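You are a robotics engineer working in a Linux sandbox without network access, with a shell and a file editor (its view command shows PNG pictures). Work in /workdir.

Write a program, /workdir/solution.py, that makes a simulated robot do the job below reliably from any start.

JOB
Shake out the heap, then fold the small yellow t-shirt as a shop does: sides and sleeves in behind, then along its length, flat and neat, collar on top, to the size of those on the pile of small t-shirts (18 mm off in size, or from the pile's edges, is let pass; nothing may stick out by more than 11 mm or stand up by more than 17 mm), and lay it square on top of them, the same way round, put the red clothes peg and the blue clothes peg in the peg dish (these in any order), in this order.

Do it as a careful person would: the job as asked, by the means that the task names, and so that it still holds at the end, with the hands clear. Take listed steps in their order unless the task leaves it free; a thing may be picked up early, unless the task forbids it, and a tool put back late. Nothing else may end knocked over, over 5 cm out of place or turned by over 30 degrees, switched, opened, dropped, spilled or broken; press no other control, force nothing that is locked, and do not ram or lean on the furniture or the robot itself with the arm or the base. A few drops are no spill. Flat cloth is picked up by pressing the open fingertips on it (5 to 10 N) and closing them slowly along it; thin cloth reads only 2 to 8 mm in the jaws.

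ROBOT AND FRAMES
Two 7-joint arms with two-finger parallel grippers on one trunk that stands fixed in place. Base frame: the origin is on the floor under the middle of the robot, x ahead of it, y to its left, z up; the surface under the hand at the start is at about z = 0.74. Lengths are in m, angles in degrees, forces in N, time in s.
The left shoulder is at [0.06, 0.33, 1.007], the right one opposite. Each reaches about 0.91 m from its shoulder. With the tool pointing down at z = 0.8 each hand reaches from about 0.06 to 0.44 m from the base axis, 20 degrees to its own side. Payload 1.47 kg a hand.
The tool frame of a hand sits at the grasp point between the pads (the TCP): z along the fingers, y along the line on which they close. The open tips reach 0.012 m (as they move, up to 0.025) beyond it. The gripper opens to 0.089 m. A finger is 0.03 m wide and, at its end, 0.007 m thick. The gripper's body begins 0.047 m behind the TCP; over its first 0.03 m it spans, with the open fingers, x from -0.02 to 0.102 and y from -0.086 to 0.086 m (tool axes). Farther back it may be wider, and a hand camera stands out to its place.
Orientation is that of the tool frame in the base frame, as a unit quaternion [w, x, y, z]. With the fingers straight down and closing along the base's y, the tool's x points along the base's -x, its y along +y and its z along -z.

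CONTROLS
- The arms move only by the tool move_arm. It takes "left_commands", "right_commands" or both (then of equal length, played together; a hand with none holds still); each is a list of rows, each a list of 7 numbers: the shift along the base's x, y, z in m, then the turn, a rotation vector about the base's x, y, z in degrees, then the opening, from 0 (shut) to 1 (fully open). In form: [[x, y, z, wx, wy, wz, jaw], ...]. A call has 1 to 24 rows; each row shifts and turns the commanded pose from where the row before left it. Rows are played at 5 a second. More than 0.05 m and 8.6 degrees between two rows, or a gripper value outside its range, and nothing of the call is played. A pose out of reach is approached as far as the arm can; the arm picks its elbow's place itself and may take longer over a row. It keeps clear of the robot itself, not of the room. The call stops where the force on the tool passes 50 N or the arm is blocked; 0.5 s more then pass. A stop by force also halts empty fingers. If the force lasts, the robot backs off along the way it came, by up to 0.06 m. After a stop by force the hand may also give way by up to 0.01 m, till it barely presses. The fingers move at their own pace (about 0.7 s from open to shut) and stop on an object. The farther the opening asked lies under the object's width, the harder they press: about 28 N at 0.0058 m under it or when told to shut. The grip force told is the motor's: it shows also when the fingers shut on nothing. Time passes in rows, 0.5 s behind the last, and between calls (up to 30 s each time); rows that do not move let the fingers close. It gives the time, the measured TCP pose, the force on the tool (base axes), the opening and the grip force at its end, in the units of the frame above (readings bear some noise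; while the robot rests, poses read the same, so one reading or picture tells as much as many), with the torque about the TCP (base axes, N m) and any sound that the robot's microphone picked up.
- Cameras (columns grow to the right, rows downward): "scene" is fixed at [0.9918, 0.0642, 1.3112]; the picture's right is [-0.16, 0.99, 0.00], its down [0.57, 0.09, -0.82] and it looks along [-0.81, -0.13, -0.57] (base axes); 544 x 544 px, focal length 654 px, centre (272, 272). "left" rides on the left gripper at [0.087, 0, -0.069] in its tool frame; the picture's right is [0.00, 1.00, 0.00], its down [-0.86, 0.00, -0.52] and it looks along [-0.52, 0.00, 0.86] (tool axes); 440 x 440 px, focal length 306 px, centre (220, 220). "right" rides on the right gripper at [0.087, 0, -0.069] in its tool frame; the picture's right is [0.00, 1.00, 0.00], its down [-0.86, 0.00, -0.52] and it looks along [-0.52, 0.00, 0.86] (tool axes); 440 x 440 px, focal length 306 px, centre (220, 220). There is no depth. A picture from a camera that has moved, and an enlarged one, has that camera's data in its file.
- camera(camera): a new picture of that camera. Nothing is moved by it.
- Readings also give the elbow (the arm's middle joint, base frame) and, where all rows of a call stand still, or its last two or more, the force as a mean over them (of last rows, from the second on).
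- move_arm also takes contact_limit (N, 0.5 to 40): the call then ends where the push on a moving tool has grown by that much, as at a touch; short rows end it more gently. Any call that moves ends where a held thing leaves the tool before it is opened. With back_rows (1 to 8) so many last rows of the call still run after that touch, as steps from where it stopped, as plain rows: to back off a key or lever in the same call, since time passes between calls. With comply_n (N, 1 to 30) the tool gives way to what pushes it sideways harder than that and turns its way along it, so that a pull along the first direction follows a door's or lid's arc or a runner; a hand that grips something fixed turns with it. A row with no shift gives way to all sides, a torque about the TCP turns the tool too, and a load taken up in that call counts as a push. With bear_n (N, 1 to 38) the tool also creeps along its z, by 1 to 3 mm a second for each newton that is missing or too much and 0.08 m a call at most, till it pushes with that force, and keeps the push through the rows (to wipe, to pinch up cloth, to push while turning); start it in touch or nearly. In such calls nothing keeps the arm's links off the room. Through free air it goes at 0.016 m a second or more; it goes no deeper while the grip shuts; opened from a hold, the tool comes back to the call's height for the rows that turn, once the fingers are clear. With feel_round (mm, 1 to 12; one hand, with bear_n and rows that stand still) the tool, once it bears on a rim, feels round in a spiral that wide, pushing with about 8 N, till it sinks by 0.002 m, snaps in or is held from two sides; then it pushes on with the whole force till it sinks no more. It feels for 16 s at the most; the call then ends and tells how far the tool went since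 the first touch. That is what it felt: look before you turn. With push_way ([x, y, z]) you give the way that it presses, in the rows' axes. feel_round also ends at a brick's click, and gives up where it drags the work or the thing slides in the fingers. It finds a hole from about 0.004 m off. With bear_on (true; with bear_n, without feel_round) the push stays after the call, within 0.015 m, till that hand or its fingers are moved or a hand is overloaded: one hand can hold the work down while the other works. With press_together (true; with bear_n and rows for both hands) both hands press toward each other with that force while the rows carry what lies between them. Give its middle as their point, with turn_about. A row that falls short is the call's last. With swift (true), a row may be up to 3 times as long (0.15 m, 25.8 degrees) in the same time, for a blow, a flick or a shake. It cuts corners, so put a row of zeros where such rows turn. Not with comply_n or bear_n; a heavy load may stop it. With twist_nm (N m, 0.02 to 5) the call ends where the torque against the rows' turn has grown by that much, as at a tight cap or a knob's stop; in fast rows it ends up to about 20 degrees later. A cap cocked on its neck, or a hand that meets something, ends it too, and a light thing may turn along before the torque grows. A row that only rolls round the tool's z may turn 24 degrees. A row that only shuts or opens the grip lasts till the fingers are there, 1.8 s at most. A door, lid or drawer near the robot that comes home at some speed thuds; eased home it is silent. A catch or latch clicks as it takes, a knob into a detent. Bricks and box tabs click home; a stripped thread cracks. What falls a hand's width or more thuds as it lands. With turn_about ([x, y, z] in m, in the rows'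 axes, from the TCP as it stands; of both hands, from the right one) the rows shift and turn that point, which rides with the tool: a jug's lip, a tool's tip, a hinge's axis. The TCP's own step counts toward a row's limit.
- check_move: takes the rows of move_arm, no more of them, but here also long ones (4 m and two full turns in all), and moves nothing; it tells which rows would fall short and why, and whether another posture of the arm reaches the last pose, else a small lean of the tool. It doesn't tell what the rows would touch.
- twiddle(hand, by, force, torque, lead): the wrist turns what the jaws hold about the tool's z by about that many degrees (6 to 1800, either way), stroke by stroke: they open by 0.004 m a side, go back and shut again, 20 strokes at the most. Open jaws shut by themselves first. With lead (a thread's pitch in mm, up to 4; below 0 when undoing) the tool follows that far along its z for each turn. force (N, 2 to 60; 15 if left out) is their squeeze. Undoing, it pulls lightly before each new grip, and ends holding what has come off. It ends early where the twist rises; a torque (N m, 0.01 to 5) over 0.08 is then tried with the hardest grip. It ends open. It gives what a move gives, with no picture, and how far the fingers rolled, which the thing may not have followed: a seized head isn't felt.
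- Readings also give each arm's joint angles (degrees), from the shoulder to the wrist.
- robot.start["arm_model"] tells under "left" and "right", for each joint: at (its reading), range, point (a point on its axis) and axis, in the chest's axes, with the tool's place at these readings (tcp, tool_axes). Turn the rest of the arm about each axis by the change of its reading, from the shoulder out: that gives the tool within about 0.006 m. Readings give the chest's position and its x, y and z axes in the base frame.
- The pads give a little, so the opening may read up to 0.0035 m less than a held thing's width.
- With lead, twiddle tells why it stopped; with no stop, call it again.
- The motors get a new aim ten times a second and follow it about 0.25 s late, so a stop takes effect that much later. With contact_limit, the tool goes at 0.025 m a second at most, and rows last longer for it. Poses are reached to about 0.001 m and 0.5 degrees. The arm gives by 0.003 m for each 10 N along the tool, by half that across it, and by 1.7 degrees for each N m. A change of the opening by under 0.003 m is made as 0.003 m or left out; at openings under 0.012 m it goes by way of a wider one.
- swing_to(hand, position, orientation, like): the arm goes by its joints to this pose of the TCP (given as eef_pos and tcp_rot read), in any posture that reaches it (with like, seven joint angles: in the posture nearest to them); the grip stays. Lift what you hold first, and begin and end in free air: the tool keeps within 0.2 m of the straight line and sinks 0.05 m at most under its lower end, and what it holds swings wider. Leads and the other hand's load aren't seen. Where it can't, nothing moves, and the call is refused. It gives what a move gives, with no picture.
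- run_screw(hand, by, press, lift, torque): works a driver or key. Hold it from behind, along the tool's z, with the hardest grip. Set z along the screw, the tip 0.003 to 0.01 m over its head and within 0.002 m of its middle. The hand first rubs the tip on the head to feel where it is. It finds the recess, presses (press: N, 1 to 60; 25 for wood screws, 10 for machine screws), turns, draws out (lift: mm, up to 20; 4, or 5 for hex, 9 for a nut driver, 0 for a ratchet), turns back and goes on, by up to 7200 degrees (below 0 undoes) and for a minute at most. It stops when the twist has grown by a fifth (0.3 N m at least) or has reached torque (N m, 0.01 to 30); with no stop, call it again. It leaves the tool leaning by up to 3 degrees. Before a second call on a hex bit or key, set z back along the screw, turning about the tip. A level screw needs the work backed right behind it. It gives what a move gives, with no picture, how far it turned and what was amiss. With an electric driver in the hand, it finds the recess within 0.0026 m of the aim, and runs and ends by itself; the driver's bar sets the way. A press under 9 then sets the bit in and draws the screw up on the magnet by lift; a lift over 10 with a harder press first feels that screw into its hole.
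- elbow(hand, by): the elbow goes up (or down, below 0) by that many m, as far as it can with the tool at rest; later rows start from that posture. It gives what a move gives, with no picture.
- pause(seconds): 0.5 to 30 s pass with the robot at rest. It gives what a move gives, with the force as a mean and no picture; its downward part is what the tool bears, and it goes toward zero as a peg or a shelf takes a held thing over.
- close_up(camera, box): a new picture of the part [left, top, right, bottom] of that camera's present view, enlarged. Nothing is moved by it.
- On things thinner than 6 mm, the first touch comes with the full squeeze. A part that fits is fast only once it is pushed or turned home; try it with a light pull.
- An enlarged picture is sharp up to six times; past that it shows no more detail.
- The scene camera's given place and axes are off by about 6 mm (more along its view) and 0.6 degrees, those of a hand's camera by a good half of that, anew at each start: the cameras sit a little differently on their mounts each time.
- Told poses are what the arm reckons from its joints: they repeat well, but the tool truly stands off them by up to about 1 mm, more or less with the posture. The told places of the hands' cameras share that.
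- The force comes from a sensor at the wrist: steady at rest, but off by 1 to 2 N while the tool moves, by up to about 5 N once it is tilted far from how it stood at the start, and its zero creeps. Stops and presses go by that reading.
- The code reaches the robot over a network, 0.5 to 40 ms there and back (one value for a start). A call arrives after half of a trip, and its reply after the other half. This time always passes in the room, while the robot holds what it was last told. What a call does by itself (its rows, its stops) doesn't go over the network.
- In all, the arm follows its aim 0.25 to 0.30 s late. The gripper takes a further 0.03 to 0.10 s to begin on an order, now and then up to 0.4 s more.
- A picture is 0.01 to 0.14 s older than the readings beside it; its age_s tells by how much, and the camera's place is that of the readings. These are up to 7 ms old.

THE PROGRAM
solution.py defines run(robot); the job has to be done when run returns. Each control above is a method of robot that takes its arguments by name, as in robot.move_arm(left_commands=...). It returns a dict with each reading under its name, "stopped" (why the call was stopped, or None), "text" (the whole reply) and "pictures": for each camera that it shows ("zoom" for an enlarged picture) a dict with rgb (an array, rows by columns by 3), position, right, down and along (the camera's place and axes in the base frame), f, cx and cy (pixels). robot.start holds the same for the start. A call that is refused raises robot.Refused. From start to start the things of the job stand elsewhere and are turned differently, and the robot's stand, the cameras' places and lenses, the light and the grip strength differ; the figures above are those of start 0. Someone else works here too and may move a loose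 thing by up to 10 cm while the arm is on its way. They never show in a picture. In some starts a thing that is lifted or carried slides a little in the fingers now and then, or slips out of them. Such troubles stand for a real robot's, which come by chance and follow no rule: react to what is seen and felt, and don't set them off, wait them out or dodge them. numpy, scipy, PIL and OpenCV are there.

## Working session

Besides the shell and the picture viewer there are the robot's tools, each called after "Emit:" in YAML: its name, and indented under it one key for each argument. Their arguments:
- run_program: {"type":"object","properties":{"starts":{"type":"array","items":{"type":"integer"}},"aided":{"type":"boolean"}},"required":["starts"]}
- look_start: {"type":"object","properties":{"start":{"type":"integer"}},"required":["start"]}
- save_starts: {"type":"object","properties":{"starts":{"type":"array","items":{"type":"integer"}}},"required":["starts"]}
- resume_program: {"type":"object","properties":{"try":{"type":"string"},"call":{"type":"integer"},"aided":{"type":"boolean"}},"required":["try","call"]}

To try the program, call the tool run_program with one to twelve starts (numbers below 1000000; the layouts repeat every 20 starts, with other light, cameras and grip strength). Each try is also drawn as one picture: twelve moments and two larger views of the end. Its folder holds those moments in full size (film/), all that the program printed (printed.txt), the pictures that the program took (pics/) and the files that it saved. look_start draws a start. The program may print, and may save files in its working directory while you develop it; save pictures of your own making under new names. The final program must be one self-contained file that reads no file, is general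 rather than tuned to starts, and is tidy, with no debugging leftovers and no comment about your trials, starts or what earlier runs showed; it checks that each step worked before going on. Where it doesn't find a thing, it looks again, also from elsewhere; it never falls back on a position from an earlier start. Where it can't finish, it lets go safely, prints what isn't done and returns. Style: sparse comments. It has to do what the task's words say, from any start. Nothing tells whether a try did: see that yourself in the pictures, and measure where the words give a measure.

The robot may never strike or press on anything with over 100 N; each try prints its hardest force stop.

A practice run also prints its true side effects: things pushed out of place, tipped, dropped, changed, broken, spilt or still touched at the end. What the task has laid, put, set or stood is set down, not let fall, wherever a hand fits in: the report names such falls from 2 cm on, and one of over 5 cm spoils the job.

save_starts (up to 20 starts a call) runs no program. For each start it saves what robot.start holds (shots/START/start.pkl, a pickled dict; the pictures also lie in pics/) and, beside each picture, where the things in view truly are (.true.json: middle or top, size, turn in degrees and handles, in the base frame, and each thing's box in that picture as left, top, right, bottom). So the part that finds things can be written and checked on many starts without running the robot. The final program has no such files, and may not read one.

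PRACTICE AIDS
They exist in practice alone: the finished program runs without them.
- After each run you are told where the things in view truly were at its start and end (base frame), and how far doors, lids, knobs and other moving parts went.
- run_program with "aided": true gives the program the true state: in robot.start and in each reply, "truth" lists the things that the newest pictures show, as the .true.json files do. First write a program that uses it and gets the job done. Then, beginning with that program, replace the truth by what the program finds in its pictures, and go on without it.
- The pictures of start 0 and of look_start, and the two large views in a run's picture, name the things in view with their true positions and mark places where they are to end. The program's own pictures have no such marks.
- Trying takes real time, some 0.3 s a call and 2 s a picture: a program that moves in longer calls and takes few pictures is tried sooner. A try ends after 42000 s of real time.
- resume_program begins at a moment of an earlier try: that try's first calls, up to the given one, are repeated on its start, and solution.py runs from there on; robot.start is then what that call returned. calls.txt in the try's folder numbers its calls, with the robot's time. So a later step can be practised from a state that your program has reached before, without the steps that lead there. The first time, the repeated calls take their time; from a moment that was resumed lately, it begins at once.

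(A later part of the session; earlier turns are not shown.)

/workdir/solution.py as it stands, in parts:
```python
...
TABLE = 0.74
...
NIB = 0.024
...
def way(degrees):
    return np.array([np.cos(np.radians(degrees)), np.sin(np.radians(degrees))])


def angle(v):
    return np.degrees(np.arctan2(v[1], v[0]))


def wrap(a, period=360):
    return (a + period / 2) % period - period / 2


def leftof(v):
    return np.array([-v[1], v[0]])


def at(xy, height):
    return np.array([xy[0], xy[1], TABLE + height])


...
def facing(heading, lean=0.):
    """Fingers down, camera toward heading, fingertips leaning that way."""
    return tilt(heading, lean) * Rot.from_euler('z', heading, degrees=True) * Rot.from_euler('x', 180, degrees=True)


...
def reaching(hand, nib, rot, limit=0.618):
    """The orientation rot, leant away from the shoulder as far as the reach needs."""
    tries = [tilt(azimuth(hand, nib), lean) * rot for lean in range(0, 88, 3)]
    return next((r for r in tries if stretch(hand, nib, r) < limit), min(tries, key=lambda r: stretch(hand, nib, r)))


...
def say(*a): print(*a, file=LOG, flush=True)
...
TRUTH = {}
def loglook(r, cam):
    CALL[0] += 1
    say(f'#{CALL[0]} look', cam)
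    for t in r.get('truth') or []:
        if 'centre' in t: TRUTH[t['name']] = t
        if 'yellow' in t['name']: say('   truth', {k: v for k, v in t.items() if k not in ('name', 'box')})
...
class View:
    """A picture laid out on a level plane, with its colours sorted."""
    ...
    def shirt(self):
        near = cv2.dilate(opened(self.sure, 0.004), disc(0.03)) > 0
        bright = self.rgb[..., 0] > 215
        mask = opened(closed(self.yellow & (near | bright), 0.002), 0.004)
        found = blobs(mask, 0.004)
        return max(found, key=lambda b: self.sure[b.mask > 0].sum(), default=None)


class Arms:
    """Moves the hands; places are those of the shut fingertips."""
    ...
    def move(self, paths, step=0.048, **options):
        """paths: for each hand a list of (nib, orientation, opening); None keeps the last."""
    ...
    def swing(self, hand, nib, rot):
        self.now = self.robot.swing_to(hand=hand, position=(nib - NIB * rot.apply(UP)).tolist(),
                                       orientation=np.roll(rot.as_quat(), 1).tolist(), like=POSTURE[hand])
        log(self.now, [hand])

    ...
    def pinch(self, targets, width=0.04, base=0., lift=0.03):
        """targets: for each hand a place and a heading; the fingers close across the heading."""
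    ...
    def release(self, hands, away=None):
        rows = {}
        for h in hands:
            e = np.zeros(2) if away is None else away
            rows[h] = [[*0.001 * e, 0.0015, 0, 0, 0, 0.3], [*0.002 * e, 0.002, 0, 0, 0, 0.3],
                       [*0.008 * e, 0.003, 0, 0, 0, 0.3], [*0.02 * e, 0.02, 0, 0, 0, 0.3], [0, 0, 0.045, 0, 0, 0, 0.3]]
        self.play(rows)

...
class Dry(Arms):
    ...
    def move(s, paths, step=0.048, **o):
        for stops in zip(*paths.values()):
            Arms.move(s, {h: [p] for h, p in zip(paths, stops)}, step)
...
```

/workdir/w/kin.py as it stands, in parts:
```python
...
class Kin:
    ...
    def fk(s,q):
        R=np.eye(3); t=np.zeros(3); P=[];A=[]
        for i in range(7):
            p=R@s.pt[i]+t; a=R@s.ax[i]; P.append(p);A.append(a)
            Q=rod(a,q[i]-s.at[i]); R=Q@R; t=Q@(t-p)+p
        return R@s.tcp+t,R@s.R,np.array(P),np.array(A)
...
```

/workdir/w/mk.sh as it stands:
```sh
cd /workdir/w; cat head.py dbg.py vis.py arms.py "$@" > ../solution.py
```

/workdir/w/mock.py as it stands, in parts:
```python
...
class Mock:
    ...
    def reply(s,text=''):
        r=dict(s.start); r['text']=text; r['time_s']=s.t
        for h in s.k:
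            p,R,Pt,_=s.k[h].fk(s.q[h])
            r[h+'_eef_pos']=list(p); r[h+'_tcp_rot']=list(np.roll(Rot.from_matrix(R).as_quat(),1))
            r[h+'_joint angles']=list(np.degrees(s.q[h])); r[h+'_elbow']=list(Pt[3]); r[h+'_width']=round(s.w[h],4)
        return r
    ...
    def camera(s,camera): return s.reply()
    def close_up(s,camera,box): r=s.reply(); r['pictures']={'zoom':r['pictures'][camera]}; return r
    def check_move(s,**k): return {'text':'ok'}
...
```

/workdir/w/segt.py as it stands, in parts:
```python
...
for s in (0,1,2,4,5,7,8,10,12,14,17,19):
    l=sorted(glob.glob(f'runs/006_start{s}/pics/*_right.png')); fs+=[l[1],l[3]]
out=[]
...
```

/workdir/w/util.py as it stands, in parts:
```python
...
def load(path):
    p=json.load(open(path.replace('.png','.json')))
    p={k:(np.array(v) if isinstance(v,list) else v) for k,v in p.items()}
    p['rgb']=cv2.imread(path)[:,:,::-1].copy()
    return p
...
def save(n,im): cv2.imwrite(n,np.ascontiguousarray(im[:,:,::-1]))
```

View /workdir/w/a.png

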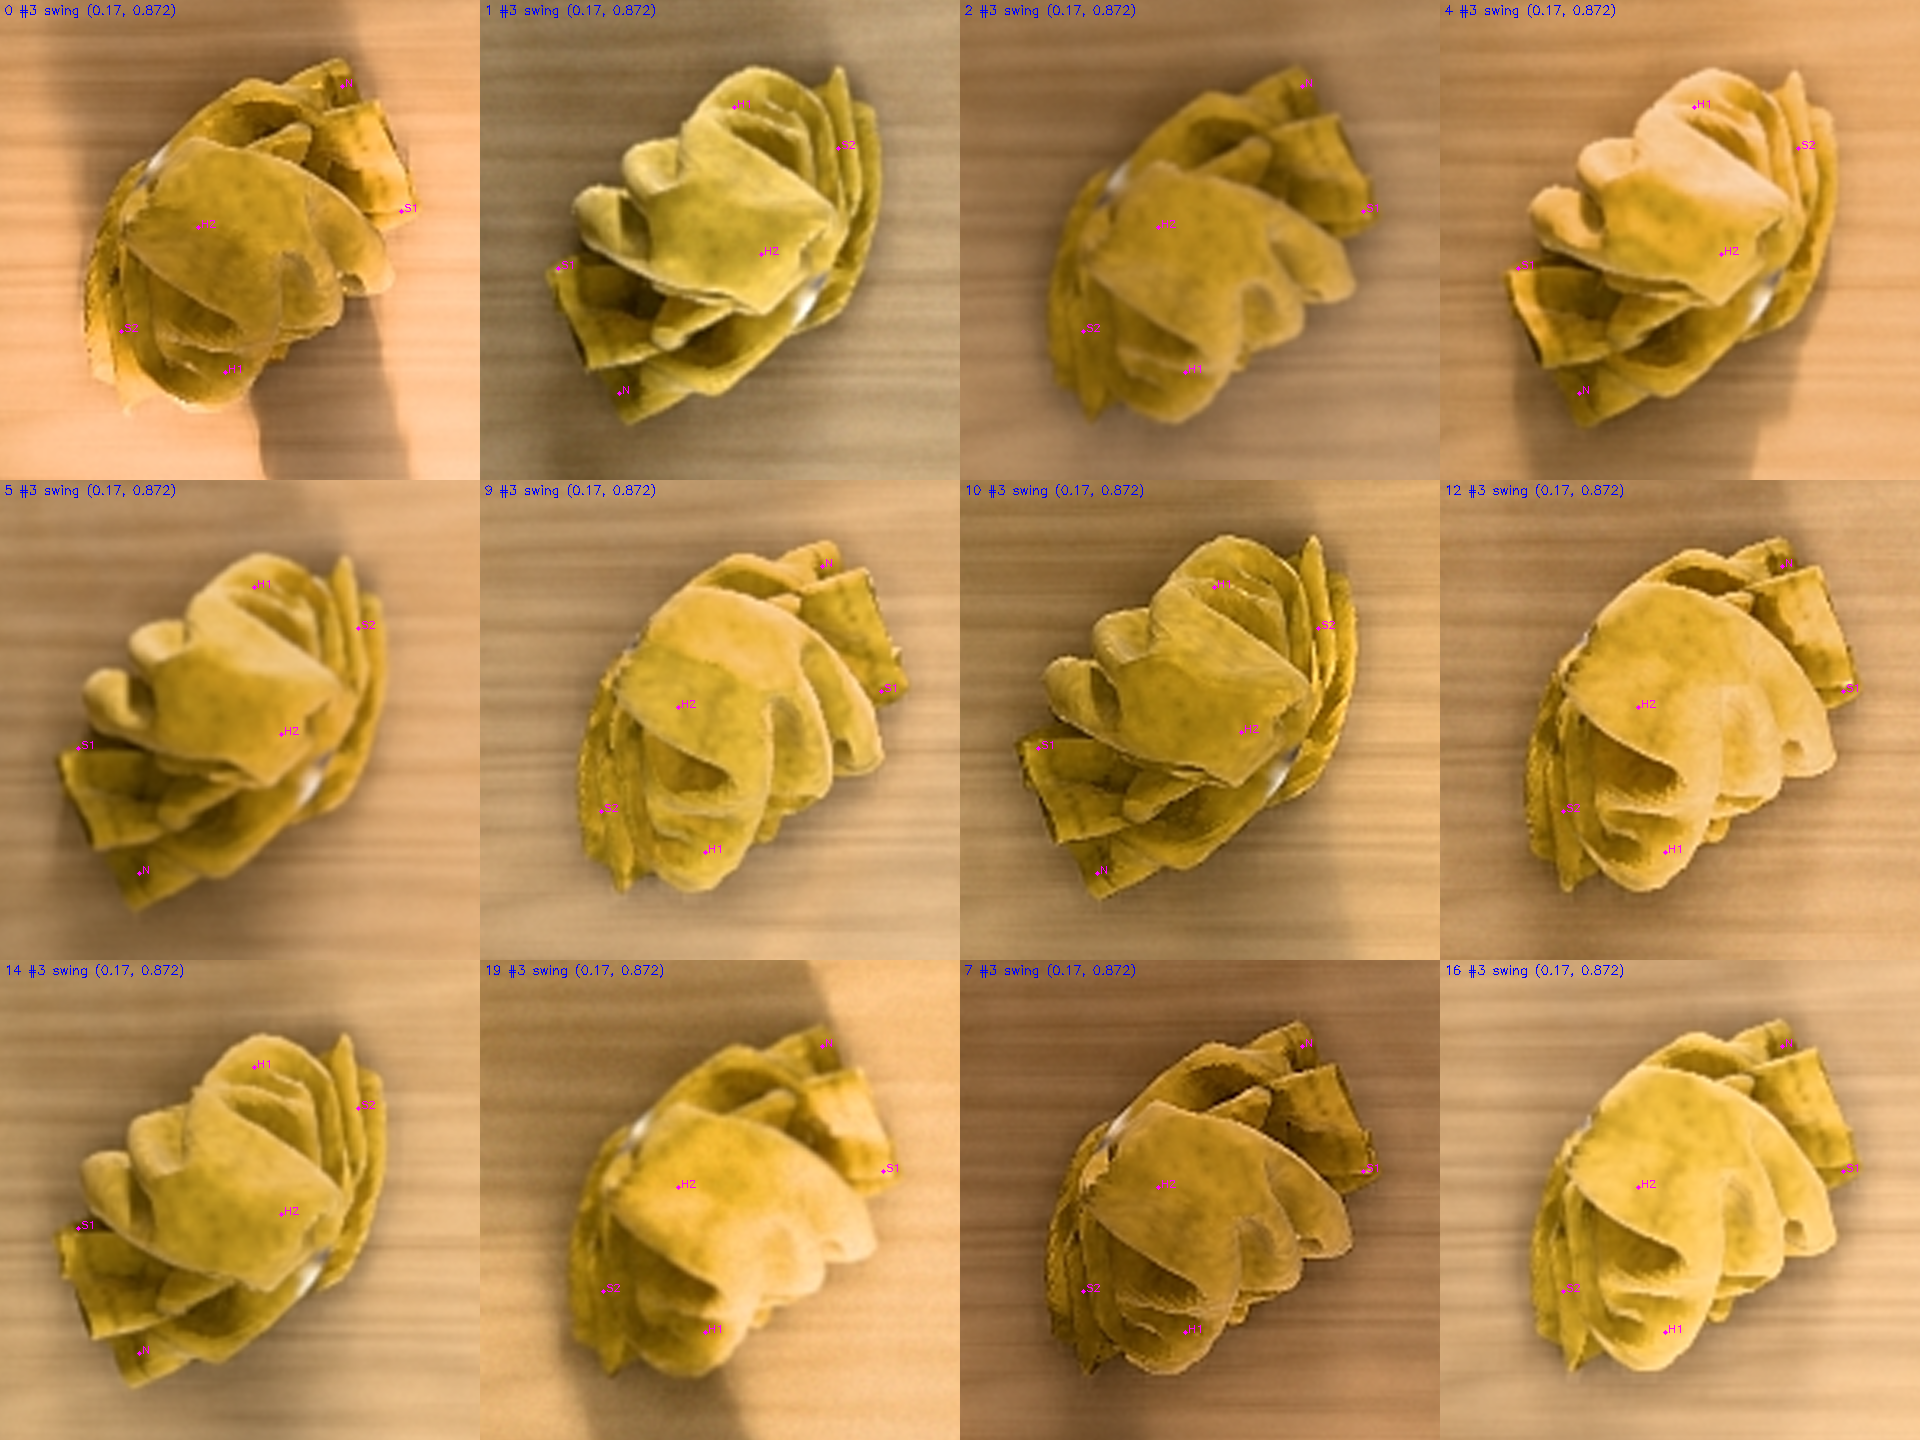

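```bash
cd /workdir; cat w/kin.py; grep -n -B2 -A3 "outside" runs/008_start{2,4,9}/log.txt | cut -c1-300 | head -50; python3 - <<'E'
import sys,pickle; sys.path.insert(0,'w')
from kin import *
np.set_printoptions(precision=3,suppress=True)
s=pickle.load(open('shots/2/start.pkl','rb')); k=Kin(s['arm_model']['left'])
for q in ([-70,-51,113,99,51,66,121],[-128,-74,122,36,60,67,114],[-5,-45,23,140,42,43,-38]):
    p,R,Pt,_=k.fk(np.radians(q)); print(q,p,'pts',np.array(Pt))
print(s['arm_model']['left'])
E
```

```text
import numpy as np, pickle
from scipy.spatial.transform import Rotation as Rot
def rod(a,t):
    K=np.array([[0,-a[2],a[1]],[a[2],0,-a[0]],[-a[1],a[0],0]])
    return np.eye(3)+np.sin(t)*K+(1-np.cos(t))*K@K
class Kin:
    def __init__(s,m,chest=(0,0,1.007)):
        s.at=np.radians(m['at']); s.rng=np.radians(m['range']); s.pt=np.array(m['point'])+chest
        s.ax=np.array(m['axis']); s.ax/=np.linalg.norm(s.ax,axis=1)[:,None]
        s.tcp=np.array(m['tcp'])+chest; s.R=np.array(m['tool_axes']).T
    def fk(s,q):
        R=np.eye(3); t=np.zeros(3); P=[];A=[]
        for i in range(7):
            p=R@s.pt[i]+t; a=R@s.ax[i]; P.append(p);A.append(a)
            Q=rod(a,q[i]-s.at[i]); R=Q@R; t=Q@(t-p)+p
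        return R@s.tcp+t,R@s.R,np.array(P),np.array(A)
    def ik(s,p,R,q,n=60):
        q=q.copy()
        for _ in range(n):
            x,M,P,A=s.fk(q)
            e=np.r_[p-x,0.3*Rot.from_matrix(R@M.T).as_rotvec()]
            if np.linalg.norm(e)<5e-4: break
            J=np.vstack([np.cross(A,x-P).T,0.3*A.T])
            d=J.T@np.linalg.solve(J@J.T+0.002*np.eye(6),e)
            q=np.clip(q+d*min(1,0.3/np.abs(d).max()),s.rng[:,0],s.rng[:,1])
        return q,np.linalg.norm(e)
if __name__=='__main__':
    st=pickle.load(open('/workdir/shots/0/start.pkl','rb'))
    np.set_printoptions(precision=3,suppress=True,linewidth=150)
    for h in ('left','right'):
        k=Kin(st['arm_model'][h])
        print(h,k.fk(np.zeros(7)))
    k=Kin(st['arm_model']['right'])
    print(k.fk(np.radians([104.8, -94.5, -55.5, 86.9, -97.5, 124.0, -172.1]))[:2])
    R0=np.diag([-1.,1,-1])
    for z in (0.745,0.9,1.1,1.2,1.3,1.4,1.5):
        row=[]
        for tilt in (0,15,30,45,60,90):
            R=Rot.from_rotvec([0,-np.radians(tilt),0]).as_matrix()@R0
            q=k.at; best=0
            for r in np.arange(0.35,1.0,0.01):
                q,e=k.ik(np.array([0.06+r,-0.33,z]),R,q)
                if e<1e-3: best=r
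            row.append(best)
        print(z,np.array(row))
runs/008_start2/log.txt-80-#62 [109.7s/3050] side.release l:[ 0.362 -0.21   0.809] F[ 0.3 -0.4 -0.9] w0.0269 J[-59 -61 119 101  12  37  58] r:[ 0.759 -0.169  0.849] F[0.4 0.1 0.3] w0.0269 J[13 50  0 66  1 54 -4] 
runs/008_start2/log.txt-81-     > left hand out of reach, approached as far as the arm can: row 5 (row 5: the arm would meet the other arm; short by 0.035 m and 0.0 degrees)
runs/008_start2/log.txt:82:#63 [111.8s/3057] side.home l:[0.434 0.113 1.128] F[ 1.1 -1.1 -0.4] w0.0884 J[ 22 -39   6 144  15  31 -15] r:[ 0.435 -0.305  1.247] F[-1.1  0.1  2.5] w0.0888 J[  9 -39  -2 117  -5  69   7] stopped in row 6 (left hand): the arm was blocked (forearm on something outside); th
runs/008_start2/log.txt-83-     > the left forearm leant on something, up to 40 N
runs/008_start2/log.txt-84-     > stops so far: 1
runs/008_start2/log.txt:85:     > stopped in row 6 (left hand): the arm was blocked (forearm on something outside); the commanded pose is now the measured one
runs/008_start2/log.txt-86-#64 look right
runs/008_start2/log.txt-87-   truth {'centre': [0.62, -0.24, 0.746], 'corners': [[0.791, -0.418, 0.748], [0.81, -0.092, 0.755], [0.355, -0.14, 0.744], [0.391, -0.413, 0.749]], 'top_z': 0.771, 'own_corners': [[0.4, -0.416, 0.746], [0.38, -0.182, 0.751], [0.744, -0.103, 0.753], [0.739, -0.439, 0.741]]
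runs/008_start2/log.txt-88-#65 [114.7s/3068] side.pinch l:[ 0.399 -0.398  0.839] F[ 0.4 -0.5 -0.9] w0.0399 J[-86 -70 135  60   8  31  54] r:[ 0.729 -0.442  0.833] F[0.2 0.4 0.4] w0.0399 J[ -2  51 -13  64  11  66 -19] 
--
runs/008_start4/log.txt-54-#42 [75.0s/2218] spread.both.carry l:[ 0.725 -0.072  0.776] F[-0.2 -1.6  0.8] w0.0036 J[ 14  69  36  55 -44  45 -26] r:[ 0.784 -0.343  0.777] F[-0.1  1.5  0.6] w0.0032 J[  16   63  -31   61   32   55 -120] 
runs/008_start4/log.txt-55-#43 [77.3s/2273] spread.release l:[ 0.725 -0.072  0.845] F[0.1 0.1 0.1] w0.0263 J[ 12  63  37  56 -41  50 -27] r:[ 0.784 -0.342  0.847] F[0.4 0.3 0.2] w0.0274 J[  16   57  -31   59   30   62 -118] 
runs/008_start4/log.txt:56:#44 [79.8s/2283] spread.home l:[0.499 0.081 1.079] F[-1.1 -1.2  0.3] w0.0889 J[-103   29  135  135  -31   29    6] r:[ 0.497 -0.297  1.179] F[ 0.4 -1.8 -0.4] w0.0889 J[ 34 -32 -22 120 -15  60  -6] stopped in row 6 (left hand): the arm was blocked (forearm on something outs
runs/008_start4/log.txt-57-     > the left forearm leant on something, up to 118 N
runs/008_start4/log.txt-58-     > hardest press of base, trunk or arm so far: 49 N
runs/008_start4/log.txt-59-     > stops so far: 1
runs/008_start4/log.txt:60:     > stopped in row 6 (left hand): the arm was blocked (forearm on something outside); the commanded pose is now the measured one
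runs/008_start4/log.txt-61-#45 look right
runs/008_start4/log.txt-62-   truth {'centre': [0.598, -0.23, 0.747], 'corners': [[0.791, -0.372, 0.75], [0.692, -0.013, 0.751], [0.327, -0.141, 0.752], [0.418, -0.419, 0.754]], 'top_z': 0.781, 'own_corners': [[0.451, -0.418, 0.742], [0.33, -0.144, 0.743], [0.629, 0.014, 0.743], [0.721, -0.394, 0.74
runs/008_start4/log.txt-63-#46 [82.5s/2293] side.pinch l:[ 0.33  -0.15   0.839] F[-0.6  0.1  0.2] w0.04 J[-79 -26 150 118 -51  40 118] r:[ 0.604 -0.001  0.833] F[0.2 0.  0. ] w0.0403 J[ 40  41 -12  82   9  59  -2] 
--
runs/008_start4/log.txt-78-     > hardest press of base, trunk or arm so far: 49 N
runs/008_start4/log.txt-79-     > stops so far: 1
runs/008_start4/log.txt:80:#51 [93.5s/2538] side.home l:[0.4   0.023 1.054] F[-0.1 -0.1 -0.1] w0.0889 J[-92  36 144 144 -68  42  70] r:[ 0.488 -0.233  1.136] F[ 0.5  0.2 -0.1] w0.0889 J[ 33 -27 -15 122 -14  61  14] stopped in row 5 (left hand): the arm was blocked (forearm on something outside); the
runs/008_start4/log.txt-81-     > the left forearm leant on something, up to 87 N
runs/008_start4/log.txt-82-     > hardest press of base, trunk or arm so far: 49 N
runs/008_start4/log.txt-83-     > stops so far: 2
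runs/008_start4/log.txt:84:     > stopped in row 5 (left hand): the arm was blocked (forearm on something outside); the commanded pose is now the measured one
runs/008_start4/log.txt-85-#52 look right
runs/008_start4/log.txt-86-   truth {'centre': [0.588, -0.216, 0.746], 'corners': [[0.78, -0.366, 0.747], [0.72, -0.021, 0.746], [0.322, -0.139, 0.74], [0.411, -0.406, 0.754]], 'top_z': 0.789, 'own_corners': [[0.443, -0.404, 0.742], [0.322, -0.139, 0.74], [0.643, -0.091, 0.766], [0.723, -0.393, 0.74
runs/008_start4/log.txt-87-#53 [96.0s/2547] side.pinch l:[ 0.437 -0.379  0.839] F[-0.1 -0.2 -0.1] w0.04 J[-98 -63 153  61 -20  31  68] r:[ 0.704 -0.412  0.837] F[0.  0.  0.2] w0.04 J[ 12  46 -28  77  22  63 -35] 
--
runs/008_start9/log.txt-68-#51 [98.4s/2802] side l:[ 0.391 -0.225  0.774] F[ 0.8 -1.2  1.4] w0.0035 J[-74 -52 133 108 -24  11  89] r:[ 0.758 -0.17   0.781] F[-0.2 -0.8  0.1] w0.0044 J[ 21  59 -14  60  14  56   3] 
runs/008_start9/log.txt-69-#52 [100.7s/2878] side.release l:[ 0.388 -0.194  0.845] F[ 0.6 -1.5  0.8] w0.0264 J[-68 -39 127 116 -30  14  87] r:[ 0.755 -0.14   0.85 ] F[ 0.1  0.  -0.2] w0.0264 J[ 23  56 -14  54  12  65   6] 
runs/008_start9/log.txt:70:#53 [103.0s/2886] side.home l:[0.432 0.085 1.106] F[-0.1 -1.3  1.5] w0.0889 J[ 36 -36  -3 147  -8  24   7] r:[ 0.495 -0.292  1.216] F[-2.2 -1.5  3.3] w0.0889 J[ 34 -30 -19 114 -18  64  18] stopped in row 5 (left hand): the arm was blocked (forearm on something outside); th
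runs/008_start9/log.txt-71-     > the left forearm leant on something, up to 79 N
runs/008_start9/log.txt-72-     > hardest press of base, trunk or arm so far: 54 N
runs/008_start9/log.txt-73-     > stops so far: 1
runs/008_start9/log.txt:74:     > stopped in row 5 (left hand): the arm was blocked (forearm on something outside); the commanded pose is now the measured one
runs/008_start9/log.txt-75-#54 look right
runs/008_start9/log.txt-76-   truth {'centre': [0.641, -0.181, 0.749], 'corners': [[0.855, -0.275, 0.743], [0.79, -0.051, 0.747], [0.399, -0.126, 0.745], [0.396, -0.299, 0.741]], 'top_z': 0.775, 'own_corners': [[0.398, -0.237, 0.749], [0.406, -0.141, 0.751], [0.751, -0.092, 0.746], [0.753, -0.163, 0
runs/008_start9/log.txt-77-length -0.015528494038824397 0.4385114462942652 0.004771796914951755
[-70, -51, 113, 99, 51, 66, 121] [ 0.361 -0.156  0.837] pts [[ 0.06   0.33   1.007]
 [ 0.06   0.33   1.007]
 [-0.018  0.116  1.191]
 [ 0.023  0.087  1.176]
 [ 0.291 -0.121  1.084]
 [ 0.291 -0.121  1.084]
 [ 0.359 -0.156  0.987]]
[-128, -74, 122, 36, 60, 67, 114] [ 0.703 -0.131  0.871] pts [[ 0.06   0.33   1.007]
 [ 0.06   0.33   1.007]
 [ 0.233  0.108  1.088]
 [ 0.273  0.129  1.061]
 [ 0.569 -0.058  1.079]
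 [ 0.569 -0.058  1.079]
 [ 0.663 -0.102  1.012]]
[-5, -45, 23, 140, 42, 43, -38] [0.437 0.13  1.151] pts [[ 0.06   0.33   1.007]
 [ 0.06   0.33   1.007]
 [-0.146  0.312  1.214]
 [-0.111  0.294  1.248]
 [ 0.23   0.215  1.28 ]
 [ 0.23   0.215  1.28 ]
 [ 0.348  0.19   1.255]]
{'at': [32.74, -6.5, 8.97, 108.69, 1.03, 77.73, -138.61], 'range': [[-175.0, 175.0], [-116.0, 118.0], [-175.0, 175.0], [-3.0, 181.0], [-175.0, 175.0], [-95.0, 178.0], [-175.0, 175.0]], 'point': [[0.06, 0.33, 0.0], [0.06, 0.33, 0.0], [0.0321, 0.3479, 0.2911], [0.071, 0.3132, 0.297], [0.3334, 0.0798, 0.2999], [0.3334, 0.0798, 0.2999], [0.3904, 0.0295, 0.2029]], 'axis': [[0.0, 0.0, -1.0], [0.5408, 0.8412, 0.0], [0.0952, -0.0612, -0.9936], [0.6644, 0.7471, 0.0176], [-0.7327, 0.6466, 0.2125], [0.6617, 0.7498, 0.0001], [-0.0001, 0.0, 1.0]], 'slides': [False, False, False, False, False, False, False], 'tcp': [0.3904, 0.0295, 0.0531], 'tool_axes': [[-1.0, 0.0007, -0.0001], [0.0007, 1.0, 0.0], [0.0001, 0.0, -1.0]]}
```

```bash
cd /workdir; cat > w/e6.py <<'E'
WIG = 0.0012
class X:
    def __init__(s, robot):
        s.robot = robot; s.a = Arms(robot); loglook(robot.start, 'start'); say('clock', time.time())
        s.pc = np.array([0.421, -0.639]); s.pu = way(-10); s.pv = leftof(s.pu)
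    def look(s, cam='right'):
        r = s.robot.camera(camera=cam); loglook(r, cam); return r['pictures'][cam]
    def stereo(s, c, z=0.):
        R = facing(0, 31.3); cam = R.apply([0.087, 0, -0.069 - NIB])
        s.a.move({'right': [(at(c + [-0.03, -0.06], 0.33 + z) - cam, R, 1.)]}, 0.11); p = s.look()
        s.a.move({'right': [(at(c + [-0.03, 0.06], 0.33 + z) - cam, R, 1.)]}, 0.11); s.look()
        s.blob = View(p, TABLE + 0.012 + z).shirt()
    def box(s, u):
        v = leftof(u); A, B = s.blob.points @ u, s.blob.points @ v
        ma, mb = A.mean(), B.mean()
        a = np.percentile(A[abs(B - mb) < 0.04], [0.5, 99.5]); b = np.percentile(B[abs(A - ma) < 0.04], [0.5, 99.5])
        say('box', a, b, np.diff(a), np.diff(b)); return a, b
    def go(s, stops, step=0.03):
        s.a.move({'right': [(p, reaching('right', p, facing(h))) for p, h in stops]}, step)
    def pull(s, u, gap):
        a = s.a; v = leftof(u); A, B = s.box(u)
        f = (A[0] + 0.012) * u + B.mean() * v
        a.pinch({'right': (f, angle(u) - 90)}, lift=0.006)
        goal = s.pc + (0.215 + gap) * s.pv - 0.10 * s.pu; h = angle(s.pu) - 90
        s.go([(at(goal + 0.06 * s.pu, 0.015), h), (at(goal, 0.012), h)])
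        a.release(['right'], -s.pu)
        s.stereo(goal + 0.1 * s.pu)
    def sidedrag(s):
        a = s.a; u, v = s.pu, s.pv; A, B = s.box(u)
        f = A.mean() * u + (B[0] + 0.012) * v; h = angle(u)
        a.pinch({'right': (f, h)}, lift=0.015)
        goal = s.pc - (0.1075 - 0.03) * v
        s.go([(at(f + 0.01 * v, 0.10), h), (at(f - 0.07 * v, 0.10), h)]); s.look('scene')
        s.go([(at(goal + 0.03 * v, 0.075), h), (at(goal, 0.055), h)])
        a.release(['right'], -v)
        s.stereo(s.pc, 0.04); s.look('scene')

def run(robot):
    x = X(robot); a = x.a
    if robot.start['time_s'] < 1:
        t = TRUTH['small folded green t-shirt']; c = np.array(t['centre'][:2]); u = way(wrap(t['yaw'] + 90, 180)); v = leftof(u)
        R = facing(angle(u) - 90)
        a.swing('right', at(c + 0.13 * v, 0.2), R)
        a.move({'right': [(at(c + 0.135 * v, 0.012), R, 0.5)]})
        for i in range(5): a.move({'right': [(at(c + (0.125 - 0.008 * i) * v, 0.012), R)]}, contact_limit=12)
        a.move({'right': [(at(c + 0.14 * v, 0.012), R), (at(c + 0.14 * v, 0.2), R)]})
        x.stereo(c, 0.04); say(TRUTH['small folded green t-shirt'], t); say('clock', time.time())
        return
    a.move({'left': [(np.array([0.55, 0.13, 1.0]), facing(-20), 1.)]}, 0.07)
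    x.stereo(np.array([0.63, -0.21]))
    x.pull(way(3), 0.04)
    x.sidedrag()
    say('clock', time.time())
E
sh w/mk.sh e6.py; python3 w/mock.py 0; tail -5 /tmp/log.txt | cut -c1-250; cat > w/mock2.py <<'E'
import sys,os; sys.path.insert(0,'/workdir/w'); sys.path.insert(0,'/workdir')
from mock import *
from util import load
os.chdir('/tmp')
import solution
m=Mock(2); m.q={'left':np.radians([-5,-45,23,140,42,43,-38]),'right':np.radians([14,-40,-4,115,-8,72,10])}; m.t=143
m.start['pictures']['right']=load('/workdir/runs/008_start2/pics/'+(sys.argv[1] if len(sys.argv)>1 else '098')+'_right.png')
m.start=m.reply(); solution.run(m)
E
python3 w/mock2.py; cut -c1-200 /tmp/log.txt | grep -v truth
```

```text
#1 look start
   truth {'centre': [0.487, -0.196, 0.776], 'corners': [[0.601, -0.257, 0.742], [0.463, -0.101, 0.747], [0.379, -0.127, 0.75], [0.506, -0.309, 0.749]], 'top_z': 0.872, 'own_corners': [[0.404, -0.187, 0.742], [0.495, -0.17, 0.742], [0.505, -0.297, 0.7
clock 1798495316.3553278
#1 look start
clock 1798495316.7016811
#2 [144.3s/0] run l:[0.55  0.13  1.024] F[0. 0. 0.] w0.089 J[-25  15  54  95 -13  76  11] 
#3 [145.6s/0] stereo r:[ 0.562 -0.27   0.966] F[0. 0. 0.] w0.089 J[ 12  -9  -5 140 -13  19  18] 
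#4 look right
#5 [146.5s/0] stereo r:[ 0.562 -0.15   0.966] F[0. 0. 0.] w0.089 J[ 14  -3   8 132 -26  24  43] 
#6 look right
box [0.489 0.748] [-0.344 -0.131] [0.258] [0.214]
#7 [148.2s/0] pull.pinch r:[ 0.513 -0.211  0.836] F[0. 0. 0.] w0.04 J[  9  11   5 127  -2  42 103] 
#8 [149.3s/0] pull.pinch r:[ 0.513 -0.211  0.766] F[0. 0. 0.] w0.04 J[ 10  20   5 129  -3  31 104] 
#9 [151.8s/0] pull.pinch r:[ 0.513 -0.211  0.77 ] F[0. 0. 0.] w0.004 J[ 10  19   5 129  -3  32 104] 
#10 [154.3s/0] pull.go r:[ 0.367 -0.371  0.776] F[0. 0. 0.] w0.004 J[ -4  -6  -4 162  -1  24  93] 
#11 [155.8s/0] pull.release r:[ 0.336 -0.365  0.847] F[0. 0. 0.] w0.0267 J[ -4 -27  -3 164  -2  43  94] 
#12 [157.5s/0] pull.stereo r:[ 0.397 -0.448  0.966] F[0. 0. 0.] w0.089 J[  9 -51 -37 163 -30  33  -3] 
#13 look right
#14 [158.4s/0] pull.stereo r:[ 0.397 -0.328  0.966] F[0. 0. 0.] w0.089 J[ 15 -52 -17 169 -25  33  18] 
#15 look right
box [0.517 0.796] [-0.203  0.015] [0.279] [0.218]
#16 [159.5s/0] sidedrag.pinch r:[ 0.613 -0.302  0.836] F[0. 0. 0.] w0.04 J[ 25  27 -25 106  14  50   3] 
#17 [160.6s/0] sidedrag.pinch r:[ 0.613 -0.302  0.766] F[0. 0. 0.] w0.04 J[ 23  34 -22 108  18  41   1] 
#18 [163.1s/0] sidedrag.pinch r:[ 0.613 -0.302  0.779] F[0. 0. 0.] w0.004 J[ 23  33 -22 108  18  43   1] 
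#19 [164.8s/0] sidedrag.go r:[ 0.601 -0.371  0.864] F[0. 0. 0.] w0.004 J[ 21  23 -28 108  13  52  -3] 
#20 look scene
#21 [168.3s/0] sidedrag.go r:[ 0.407 -0.715  0.819] F[0. 0. 0.] w0.004 J[-13  25 -37 116  21  46 -53] 
#22 [169.8s/0] sidedrag.release r:[ 0.402 -0.746  0.89 ] F[0. 0. 0.] w0.0267 J[-14  22 -40 107  17  57 -52] 
#23 [170.7s/0] sidedrag.stereo r:[ 0.353 -0.699  1.006] F[0. 0. 0.] w0.089 J[-15 -17 -44 131  21  46 -71] 
#24 look right
#25 [171.6s/0] sidedrag.stereo r:[ 0.352 -0.579  1.006] F[0. 0. 0.] w0.089 J[-22 -37 -26 150  10  42 -53] 
#26 look right
#27 look scene
clock 1798495316.9514909
Traceback (most recent call last):
  File "/workdir/w/mock.py", line 54, in <module>
    solution.run(Mock(int(sys.argv[1])))
    ~~~~~~~~~~~~^^^^^^^^^^^^^^^^^^^^^^^^
  File "/workdir/solution.py", line 314, in run
    t = TRUTH['small folded green t-shirt']; c = np.array(t['centre'][:2]); u = way(wrap(t['yaw'] + 90, 180)); v = leftof(u)
        ~~~~~^^^^^^^^^^^^^^^^^^^^^^^^^^^^^^
KeyError: 'small folded green t-shirt'
```

```bash
cd /workdir; python3 - <<'E'
s=open('w/e6.py').read()
s=s.replace("        t = TRUTH['small folded green t-shirt']; c =","        a.swing('right', np.array([0.45, -0.4, 1.24]), facing(0, 33)); x.look()\n        t = TRUTH.get('small folded green t-shirt', dict(centre=[0.5, -0.55], yaw=-90)); c =")
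s=s.replace("say(TRUTH['small folded green t-shirt'], t)","say(TRUTH.get('small folded green t-shirt'), t)").replace("facing(-20), 1.)]}, 0.07)","facing(-20), 1.)]})")
open('w/e6.py','w').write(s)
E
sh w/mk.sh e6.py; python3 w/mock.py 0; grep -v truth /tmp/log.txt | cut -c1-200; python3 w/mock2.py
```

```text
#1 look start
clock 1798495328.6064777
#2 [3.0s/0] swing r:[ 0.437 -0.4    1.26 ] F[0. 0. 0.] w0.089 J[  3 -37 -10 113  -2  70  -7] 
#3 look right
#4 [6.0s/0] swing r:[ 0.5   -0.42   0.964] F[0. 0. 0.] w0.089 J[  0  -4 -11 121  -1  62  79] 
#5 [7.3s/0] run r:[ 0.5   -0.415  0.776] F[0. 0. 0.] w0.0445 J[  0  16 -10 133   5  31  75] 
#6 [8.0s/0] run r:[ 0.5   -0.425  0.776] F[0. 0. 0.] w0.0445 J[ -1  16 -11 133   5  31  74] 
#7 [8.7s/0] run r:[ 0.5   -0.433  0.776] F[0. 0. 0.] w0.0445 J[ -2  16 -11 133   6  32  73] 
#8 [9.4s/0] run r:[ 0.5   -0.441  0.776] F[0. 0. 0.] w0.0445 J[ -3  16 -11 132   6  32  72] 
#9 [10.1s/0] run r:[ 0.5   -0.449  0.776] F[0. 0. 0.] w0.0445 J[ -4  17 -11 132   6  32  71] 
#10 [10.8s/0] run r:[ 0.5   -0.457  0.776] F[0. 0. 0.] w0.0445 J[ -4  17 -11 131   6  32  69] 
#11 [12.3s/0] run r:[ 0.5   -0.41   0.964] F[0. 0. 0.] w0.0445 J[  2  -4 -12 122  -1  62  80] 
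#12 [13.8s/0] stereo r:[ 0.431 -0.61   1.006] F[0. 0. 0.] w0.089 J[ 13 -29 -53 138  -5  36 -38] 
#13 look right
#14 [14.7s/0] stereo r:[ 0.431 -0.49   1.006] F[0. 0. 0.] w0.089 J[  4 -38 -31 152 -10  34 -20] 
#15 look right
None {'centre': [0.5, -0.55], 'yaw': -90}
clock 1798495328.7040112
```

Emit:
resume_program:
  try: "008_start2"
  call: 78
  aided: true

```text
start 2: the program ran to its end; ended at 177 s after 26 calls; force stops 0; side effects: none; picture: runs/009_start2/film.png
truly, at the start (base frame, m): small yellow t-shirt middle [0.437, -0.296, 0.776], its own corners (two of the hem, then the upper outer ends) [[0.354, -0.287, 0.742], [0.445, -0.27, 0.742], [0.455, -0.398, 0.741], [0.38, -0.223, 0.741]], the middle of its top edge [0.533, -0.36, 0.742], 17% lying open; red clothes peg middle [0.264, 0.023, 0.745], turned -83.0 degrees; peg dish top [0.474, 0.031, 0.744], turned -93.0 degrees; blue clothes peg middle [0.327, 0.051, 0.745], turned -86.0 degrees; peg dish middle [0.474, 0.031, 0.754], turned -93.0 degrees; small folded green t-shirt middle [0.421, -0.639, 0.771], turned -100.0 degrees; small folded blue t-shirt middle [0.418, -0.654, 0.75], turned -102.0 degrees; small linen hamper middle [0.7, 0.077, 0.785], turned -84.0 degrees
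truly, at the end (base frame, m): small yellow t-shirt middle [0.426, -0.619, 0.79], its own corners (two of the hem, then the upper outer ends) [[0.482, -0.619, 0.794], [0.487, -0.566, 0.797], [0.503, -0.54, 0.765], [0.463, -0.609, 0.79]], the middle of its top edge [0.545, -0.645, 0.774], 27% lying open; red clothes peg middle [0.264, 0.023, 0.745], turned -83.0 degrees; peg dish top [0.474, 0.031, 0.744], turned -93.0 degrees; blue clothes peg middle [0.327, 0.051, 0.745], turned -86.0 degrees; small folded green t-shirt middle [0.417, -0.664, 0.771], turned -99.0 degrees; small folded blue t-shirt middle [0.417, -0.654, 0.75], turned -103.0 degrees; small linen hamper middle [0.695, 0.096, 0.785], turned -83.0 degrees; peg dish middle [0.474, 0.031, 0.754], turned -93.0 degrees; red patch lead middle [0.556, -0.85, 0.743]
```

Emit:
run_program:
  starts: [0]
  aided: true

```text
start 0: the program ran to its end; ended at 16 s after 14 calls; force stops 0; side effects: none; picture: runs/010_start0/film.png
truly, at the start (base frame, m): small yellow t-shirt middle [0.487, -0.196, 0.776], its own corners (two of the hem, then the upper outer ends) [[0.404, -0.187, 0.742], [0.495, -0.17, 0.742], [0.505, -0.297, 0.741], [0.43, -0.122, 0.741]], the middle of its top edge [0.583, -0.26, 0.742], 17% lying open; red clothes peg middle [0.326, 0.133, 0.745], turned -81.0 degrees; peg dish top [0.506, 0.143, 0.744], turned -83.0 degrees; blue clothes peg middle [0.399, 0.149, 0.745], turned -88.0 degrees; peg dish middle [0.506, 0.143, 0.754], turned -83.0 degrees; small linen hamper middle [0.757, 0.176, 0.785], turned -62.0 degrees
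truly, at the end (base frame, m): small yellow t-shirt middle [0.487, -0.196, 0.776], its own corners (two of the hem, then the upper outer ends) [[0.404, -0.187, 0.742], [0.495, -0.17, 0.742], [0.505, -0.297, 0.741], [0.43, -0.122, 0.741]], the middle of its top edge [0.583, -0.26, 0.742], 17% lying open; red clothes peg middle [0.326, 0.133, 0.745], turned -81.0 degrees; peg dish top [0.506, 0.143, 0.744], turned -83.0 degrees; blue clothes peg middle [0.399, 0.149, 0.745], turned -88.0 degrees; small folded green t-shirt middle [0.538, -0.572, 0.771], turned -86.0 degrees; small folded blue t-shirt middle [0.538, -0.573, 0.75], turned -89.0 degrees; peg dish middle [0.506, 0.143, 0.754], turned -83.0 degrees; red patch lead middle [0.606, -0.749, 0.743]; small linen hamper middle [0.757, 0.176, 0.785], turned -62.0 degrees
```

```bash
cd /workdir; cut -c1-260 runs/009_start2/log.txt | grep -v "stops so far"; echo; cut -c1-220 runs/010_start0/log.txt | grep -v truth; ls runs/009_start2/pics runs/010_start0/pics | grep png; python3 - <<'E'
import sys; sys.path.insert(0,'w')
from util import *
fs=sorted(glob.glob('runs/009_start2/pics/*.png'))[-8:]
ims=[cv2.resize(load(f)['rgb'],(480,480)) for f in fs]
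save('w/a.png',np.vstack([np.hstack(ims[:4]),np.hstack(ims[4:])]))
E
```

```text
#1 look start
   truth {'centre': [0.629, -0.204, 0.753], 'corners': [[0.765, -0.315, 0.748], [0.757, -0.116, 0.755], [0.508, -0.111, 0.759], [0.532, -0.309, 0.754]], 'top_z': 0.781, 'own_corners': [[0.688, -0.193, 0.754], [0.679, -0.157, 0.759], [0.691, -0.116, 0.757], [0.
clock 1798498037.5258775
#2 [146.2s/2610] run l:[0.55  0.131 1.024] F[ 0.   0.  -0.1] w0.0888 J[-21  14  49  95 -11  76  10] 
#3 [148.2s/2616] stereo r:[ 0.56  -0.271  0.967] F[0.1 0.1 0. ] w0.0888 J[ 10 -10  -3 141 -13  18  19] 
#4 look right
   truth {'centre': [0.629, -0.204, 0.753], 'corners': [[0.765, -0.315, 0.748], [0.757, -0.116, 0.755], [0.508, -0.111, 0.759], [0.532, -0.309, 0.754]], 'top_z': 0.781, 'own_corners': [[0.688, -0.193, 0.754], [0.679, -0.157, 0.759], [0.691, -0.116, 0.757], [0.
#5 [149.4s/2622] stereo r:[ 0.561 -0.149  0.965] F[0.2 0.  0.1] w0.0888 J[ 12  -3  10 132 -26  24  43] 
#6 look right
   truth {'centre': [0.629, -0.204, 0.753], 'corners': [[0.765, -0.315, 0.748], [0.757, -0.116, 0.755], [0.508, -0.111, 0.759], [0.532, -0.309, 0.754]], 'top_z': 0.781, 'own_corners': [[0.688, -0.193, 0.754], [0.679, -0.157, 0.759], [0.691, -0.116, 0.757], [0.
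box [0.489 0.748] [-0.343 -0.129] [0.258] [0.215]
#7 [152.0s/2630] pull.pinch r:[ 0.513 -0.209  0.836] F[0.1 0.2 0.2] w0.0399 J[  8  11   7 127  -2  42 104] 
#8 [153.2s/2655] pull.pinch r:[ 0.515 -0.209  0.77 ] F[ 0.4 -0.9  5.7] w0.0403 J[  9  19   6 129  -4  31 105] 
#9 [155.7s/2743] pull.pinch r:[ 0.513 -0.21   0.773] F[0.8 0.2 1.8] w0.0048 J[  9  19   6 129  -4  33 104] 
#10 [158.3s/2835] pull.go r:[ 0.367 -0.37   0.775] F[0.9 0.2 2.2] w0.0048 J[ -4  -6  -3 162   0  24  92] 
#11 [159.8s/2880] pull.release r:[ 0.335 -0.365  0.846] F[-0.2  0.   0.3] w0.0269 J[ -4 -28  -4 165  -2  43  94] 
#12 [161.6s/2885] pull.stereo r:[ 0.397 -0.448  0.965] F[ 0.1 -0.5 -0.2] w0.0884 J[ 10 -51 -38 163 -30  33  -3] 
#13 look right
   truth {'centre': [0.471, -0.368, 0.752], 'corners': [[0.603, -0.484, 0.748], [0.604, -0.285, 0.755], [0.353, -0.278, 0.757], [0.368, -0.466, 0.753]], 'top_z': 0.78, 'own_corners': [[0.531, -0.36, 0.754], [0.525, -0.322, 0.759], [0.539, -0.282, 0.756], [0.51
#14 [162.6s/2890] pull.stereo r:[ 0.396 -0.328  0.966] F[-0.1 -0.2  0.1] w0.0884 J[ 15 -52 -17 168 -26  33  19] 
#15 look right
   truth {'centre': [0.471, -0.368, 0.752], 'corners': [[0.603, -0.484, 0.748], [0.604, -0.285, 0.755], [0.353, -0.278, 0.757], [0.368, -0.466, 0.753]], 'top_z': 0.78, 'own_corners': [[0.531, -0.36, 0.754], [0.525, -0.322, 0.759], [0.539, -0.282, 0.756], [0.51
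box [0.4   0.666] [-0.388 -0.173] [0.266] [0.215]
#16 [164.5s/2897] sidedrag.pinch r:[ 0.459 -0.463  0.836] F[0.1 0.1 0. ] w0.0397 J[ 26   4 -45 138   4  40 -11] 
#17 [165.6s/2916] sidedrag.pinch r:[ 0.461 -0.462  0.77 ] F[-1.4  2.7 11.5] w0.0403 J[ 21  16 -38 138  21  30 -24] 
#18 [169.5s/3036] sidedrag.pinch r:[ 0.46  -0.462  0.783] F[0.  0.6 0.4] w0.0036 J[ 22  14 -40 139  17  32 -21] 
#19 [171.2s/3082] sidedrag.go r:[ 0.448 -0.532  0.864] F[-0.1  0.4  0.1] w0.0036 J[ 20   4 -48 132   4  46 -20] 
#20 look scene
   truth {'centre': [0.455, -0.48, 0.774], 'corners': [[0.589, -0.411, 0.754], [0.338, -0.398, 0.757], [0.359, -0.555, 0.825], [0.553, -0.581, 0.792]], 'top_z': 0.853, 'own_corners': [[0.514, -0.482, 0.755], [0.508, -0.445, 0.759], [0.524, -0.406, 0.757], [0.4
#21 [173.4s/3135] sidedrag.go r:[ 0.408 -0.715  0.819] F[0.1 1.5 1.7] w0.004 J[ -6  28 -45 115  27  47 -56] 
#22 [175.0s/3166] sidedrag.release r:[ 0.401 -0.745  0.89 ] F[ 0.1 -0.1  0.4] w0.0269 J[ -7  25 -50 107  23  58 -56] 
#23 [176.2s/3168] sidedrag.stereo r:[ 0.354 -0.699  1.006] F[ 0.6  0.4 -0.6] w0.0888 J[ -4 -20 -53 131  14  45 -67] 
#24 look right
   truth {'centre': [0.426, -0.619, 0.79], 'corners': [[0.562, -0.554, 0.753], [0.321, -0.514, 0.775], [0.317, -0.706, 0.807], [0.536, -0.711, 0.795]], 'top_z': 0.826, 'own_corners': [[0.482, -0.619, 0.794], [0.487, -0.566, 0.797], [0.503, -0.54, 0.765], [0.46
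#25 [177.3s/3172] sidedrag.stereo r:[ 0.352 -0.579  1.006] F[0.  0.4 0.2] w0.0888 J[-17 -39 -31 150   4  42 -48] 
#26 look right
   truth {'centre': [0.426, -0.619, 0.79], 'corners': [[0.562, -0.554, 0.753], [0.321, -0.514, 0.775], [0.317, -0.706, 0.807], [0.536, -0.711, 0.795]], 'top_z': 0.826, 'own_corners': [[0.482, -0.619, 0.794], [0.487, -0.566, 0.797], [0.503, -0.54, 0.765], [0.46
#27 look scene
   truth {'centre': [0.426, -0.619, 0.79], 'corners': [[0.562, -0.554, 0.753], [0.321, -0.514, 0.775], [0.317, -0.706, 0.807], [0.536, -0.711, 0.795]], 'top_z': 0.826, 'own_corners': [[0.482, -0.619, 0.794], [0.487, -0.566, 0.797], [0.503, -0.54, 0.765], [0.46
clock 1798498611.4431155

#1 look start
clock 1798498745.9709697
#2 [3.1s/6] swing r:[ 0.437 -0.4    1.26 ] F[-0.1 -0.3 -0.1] w0.0888 J[-16 -36   0 113   9  71 -16] 
#3 look right
#4 [5.7s/12] swing r:[ 0.5   -0.419  0.963] F[-0.2 -0.2  0.1] w0.0888 J[-60  -5  47 122   5  62  75] 
#5 [7.0s/15] run r:[ 0.5   -0.415  0.777] F[-0.1 -0.4  0.5] w0.0445 J[-53  20  41 132 -24  34  96] 
#6 [8.0s/18] run r:[ 0.5   -0.425  0.775] F[-0.2  0.1  0.1] w0.0448 J[-53  21  40 132 -24  34  95] 
#7 [8.8s/21] run r:[ 0.5   -0.433  0.776] F[-0.1  0.7  0. ] w0.0445 J[-54  21  40 132 -24  34  94] 
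#8 [9.7s/25] run r:[ 0.5   -0.441  0.776] F[ 0.1 -0.3  0.2] w0.0445 J[-55  21  39 132 -24  34  93] 
#9 [10.6s/28] run r:[ 0.499 -0.449  0.775] F[-0.2  0.5  0.3] w0.0445 J[-55  21  39 131 -24  34  92] 
#10 [11.4s/32] run r:[ 0.501 -0.457  0.776] F[-0.3  0.8  1. ] w0.0448 J[-55  22  38 130 -24  35  91] 
#11 [13.0s/36] run r:[ 0.5   -0.409  0.964] F[-0.4 -0.6  0.3] w0.0445 J[-60  -6  48 122   5  62  76] 
#12 [14.6s/39] stereo r:[ 0.433 -0.61   1.006] F[-0.2  0.1  0.2] w0.0888 J[-30 -17 -14 137  27  40 -61] 
#13 look right
#14 [16.3s/45] stereo r:[ 0.43  -0.49   1.006] F[-0.3 -0.2  0.2] w0.0888 J[-28 -33  -1 151  24  36 -44] 
#15 look right
{'name': 'small folded green t-shirt', 'centre': [0.538, -0.572, 0.771], 'size': [0.215, 0.244, 0.021], 'yaw': -86.0, 'tilt': 0, 'foot_top_z': [0.761, 0.781]} {'centre': [0.5, -0.55], 'yaw': -90}
clock 1798498791.5325384
099_right.png
103_right.png
105_right.png
113_right.png
115_right.png
121_scene.png
125_right.png
127_right.png
128_scene.png
000_left.png
000_right.png
000_scene.png
002_right.png
014_right.png
016_right.png
```

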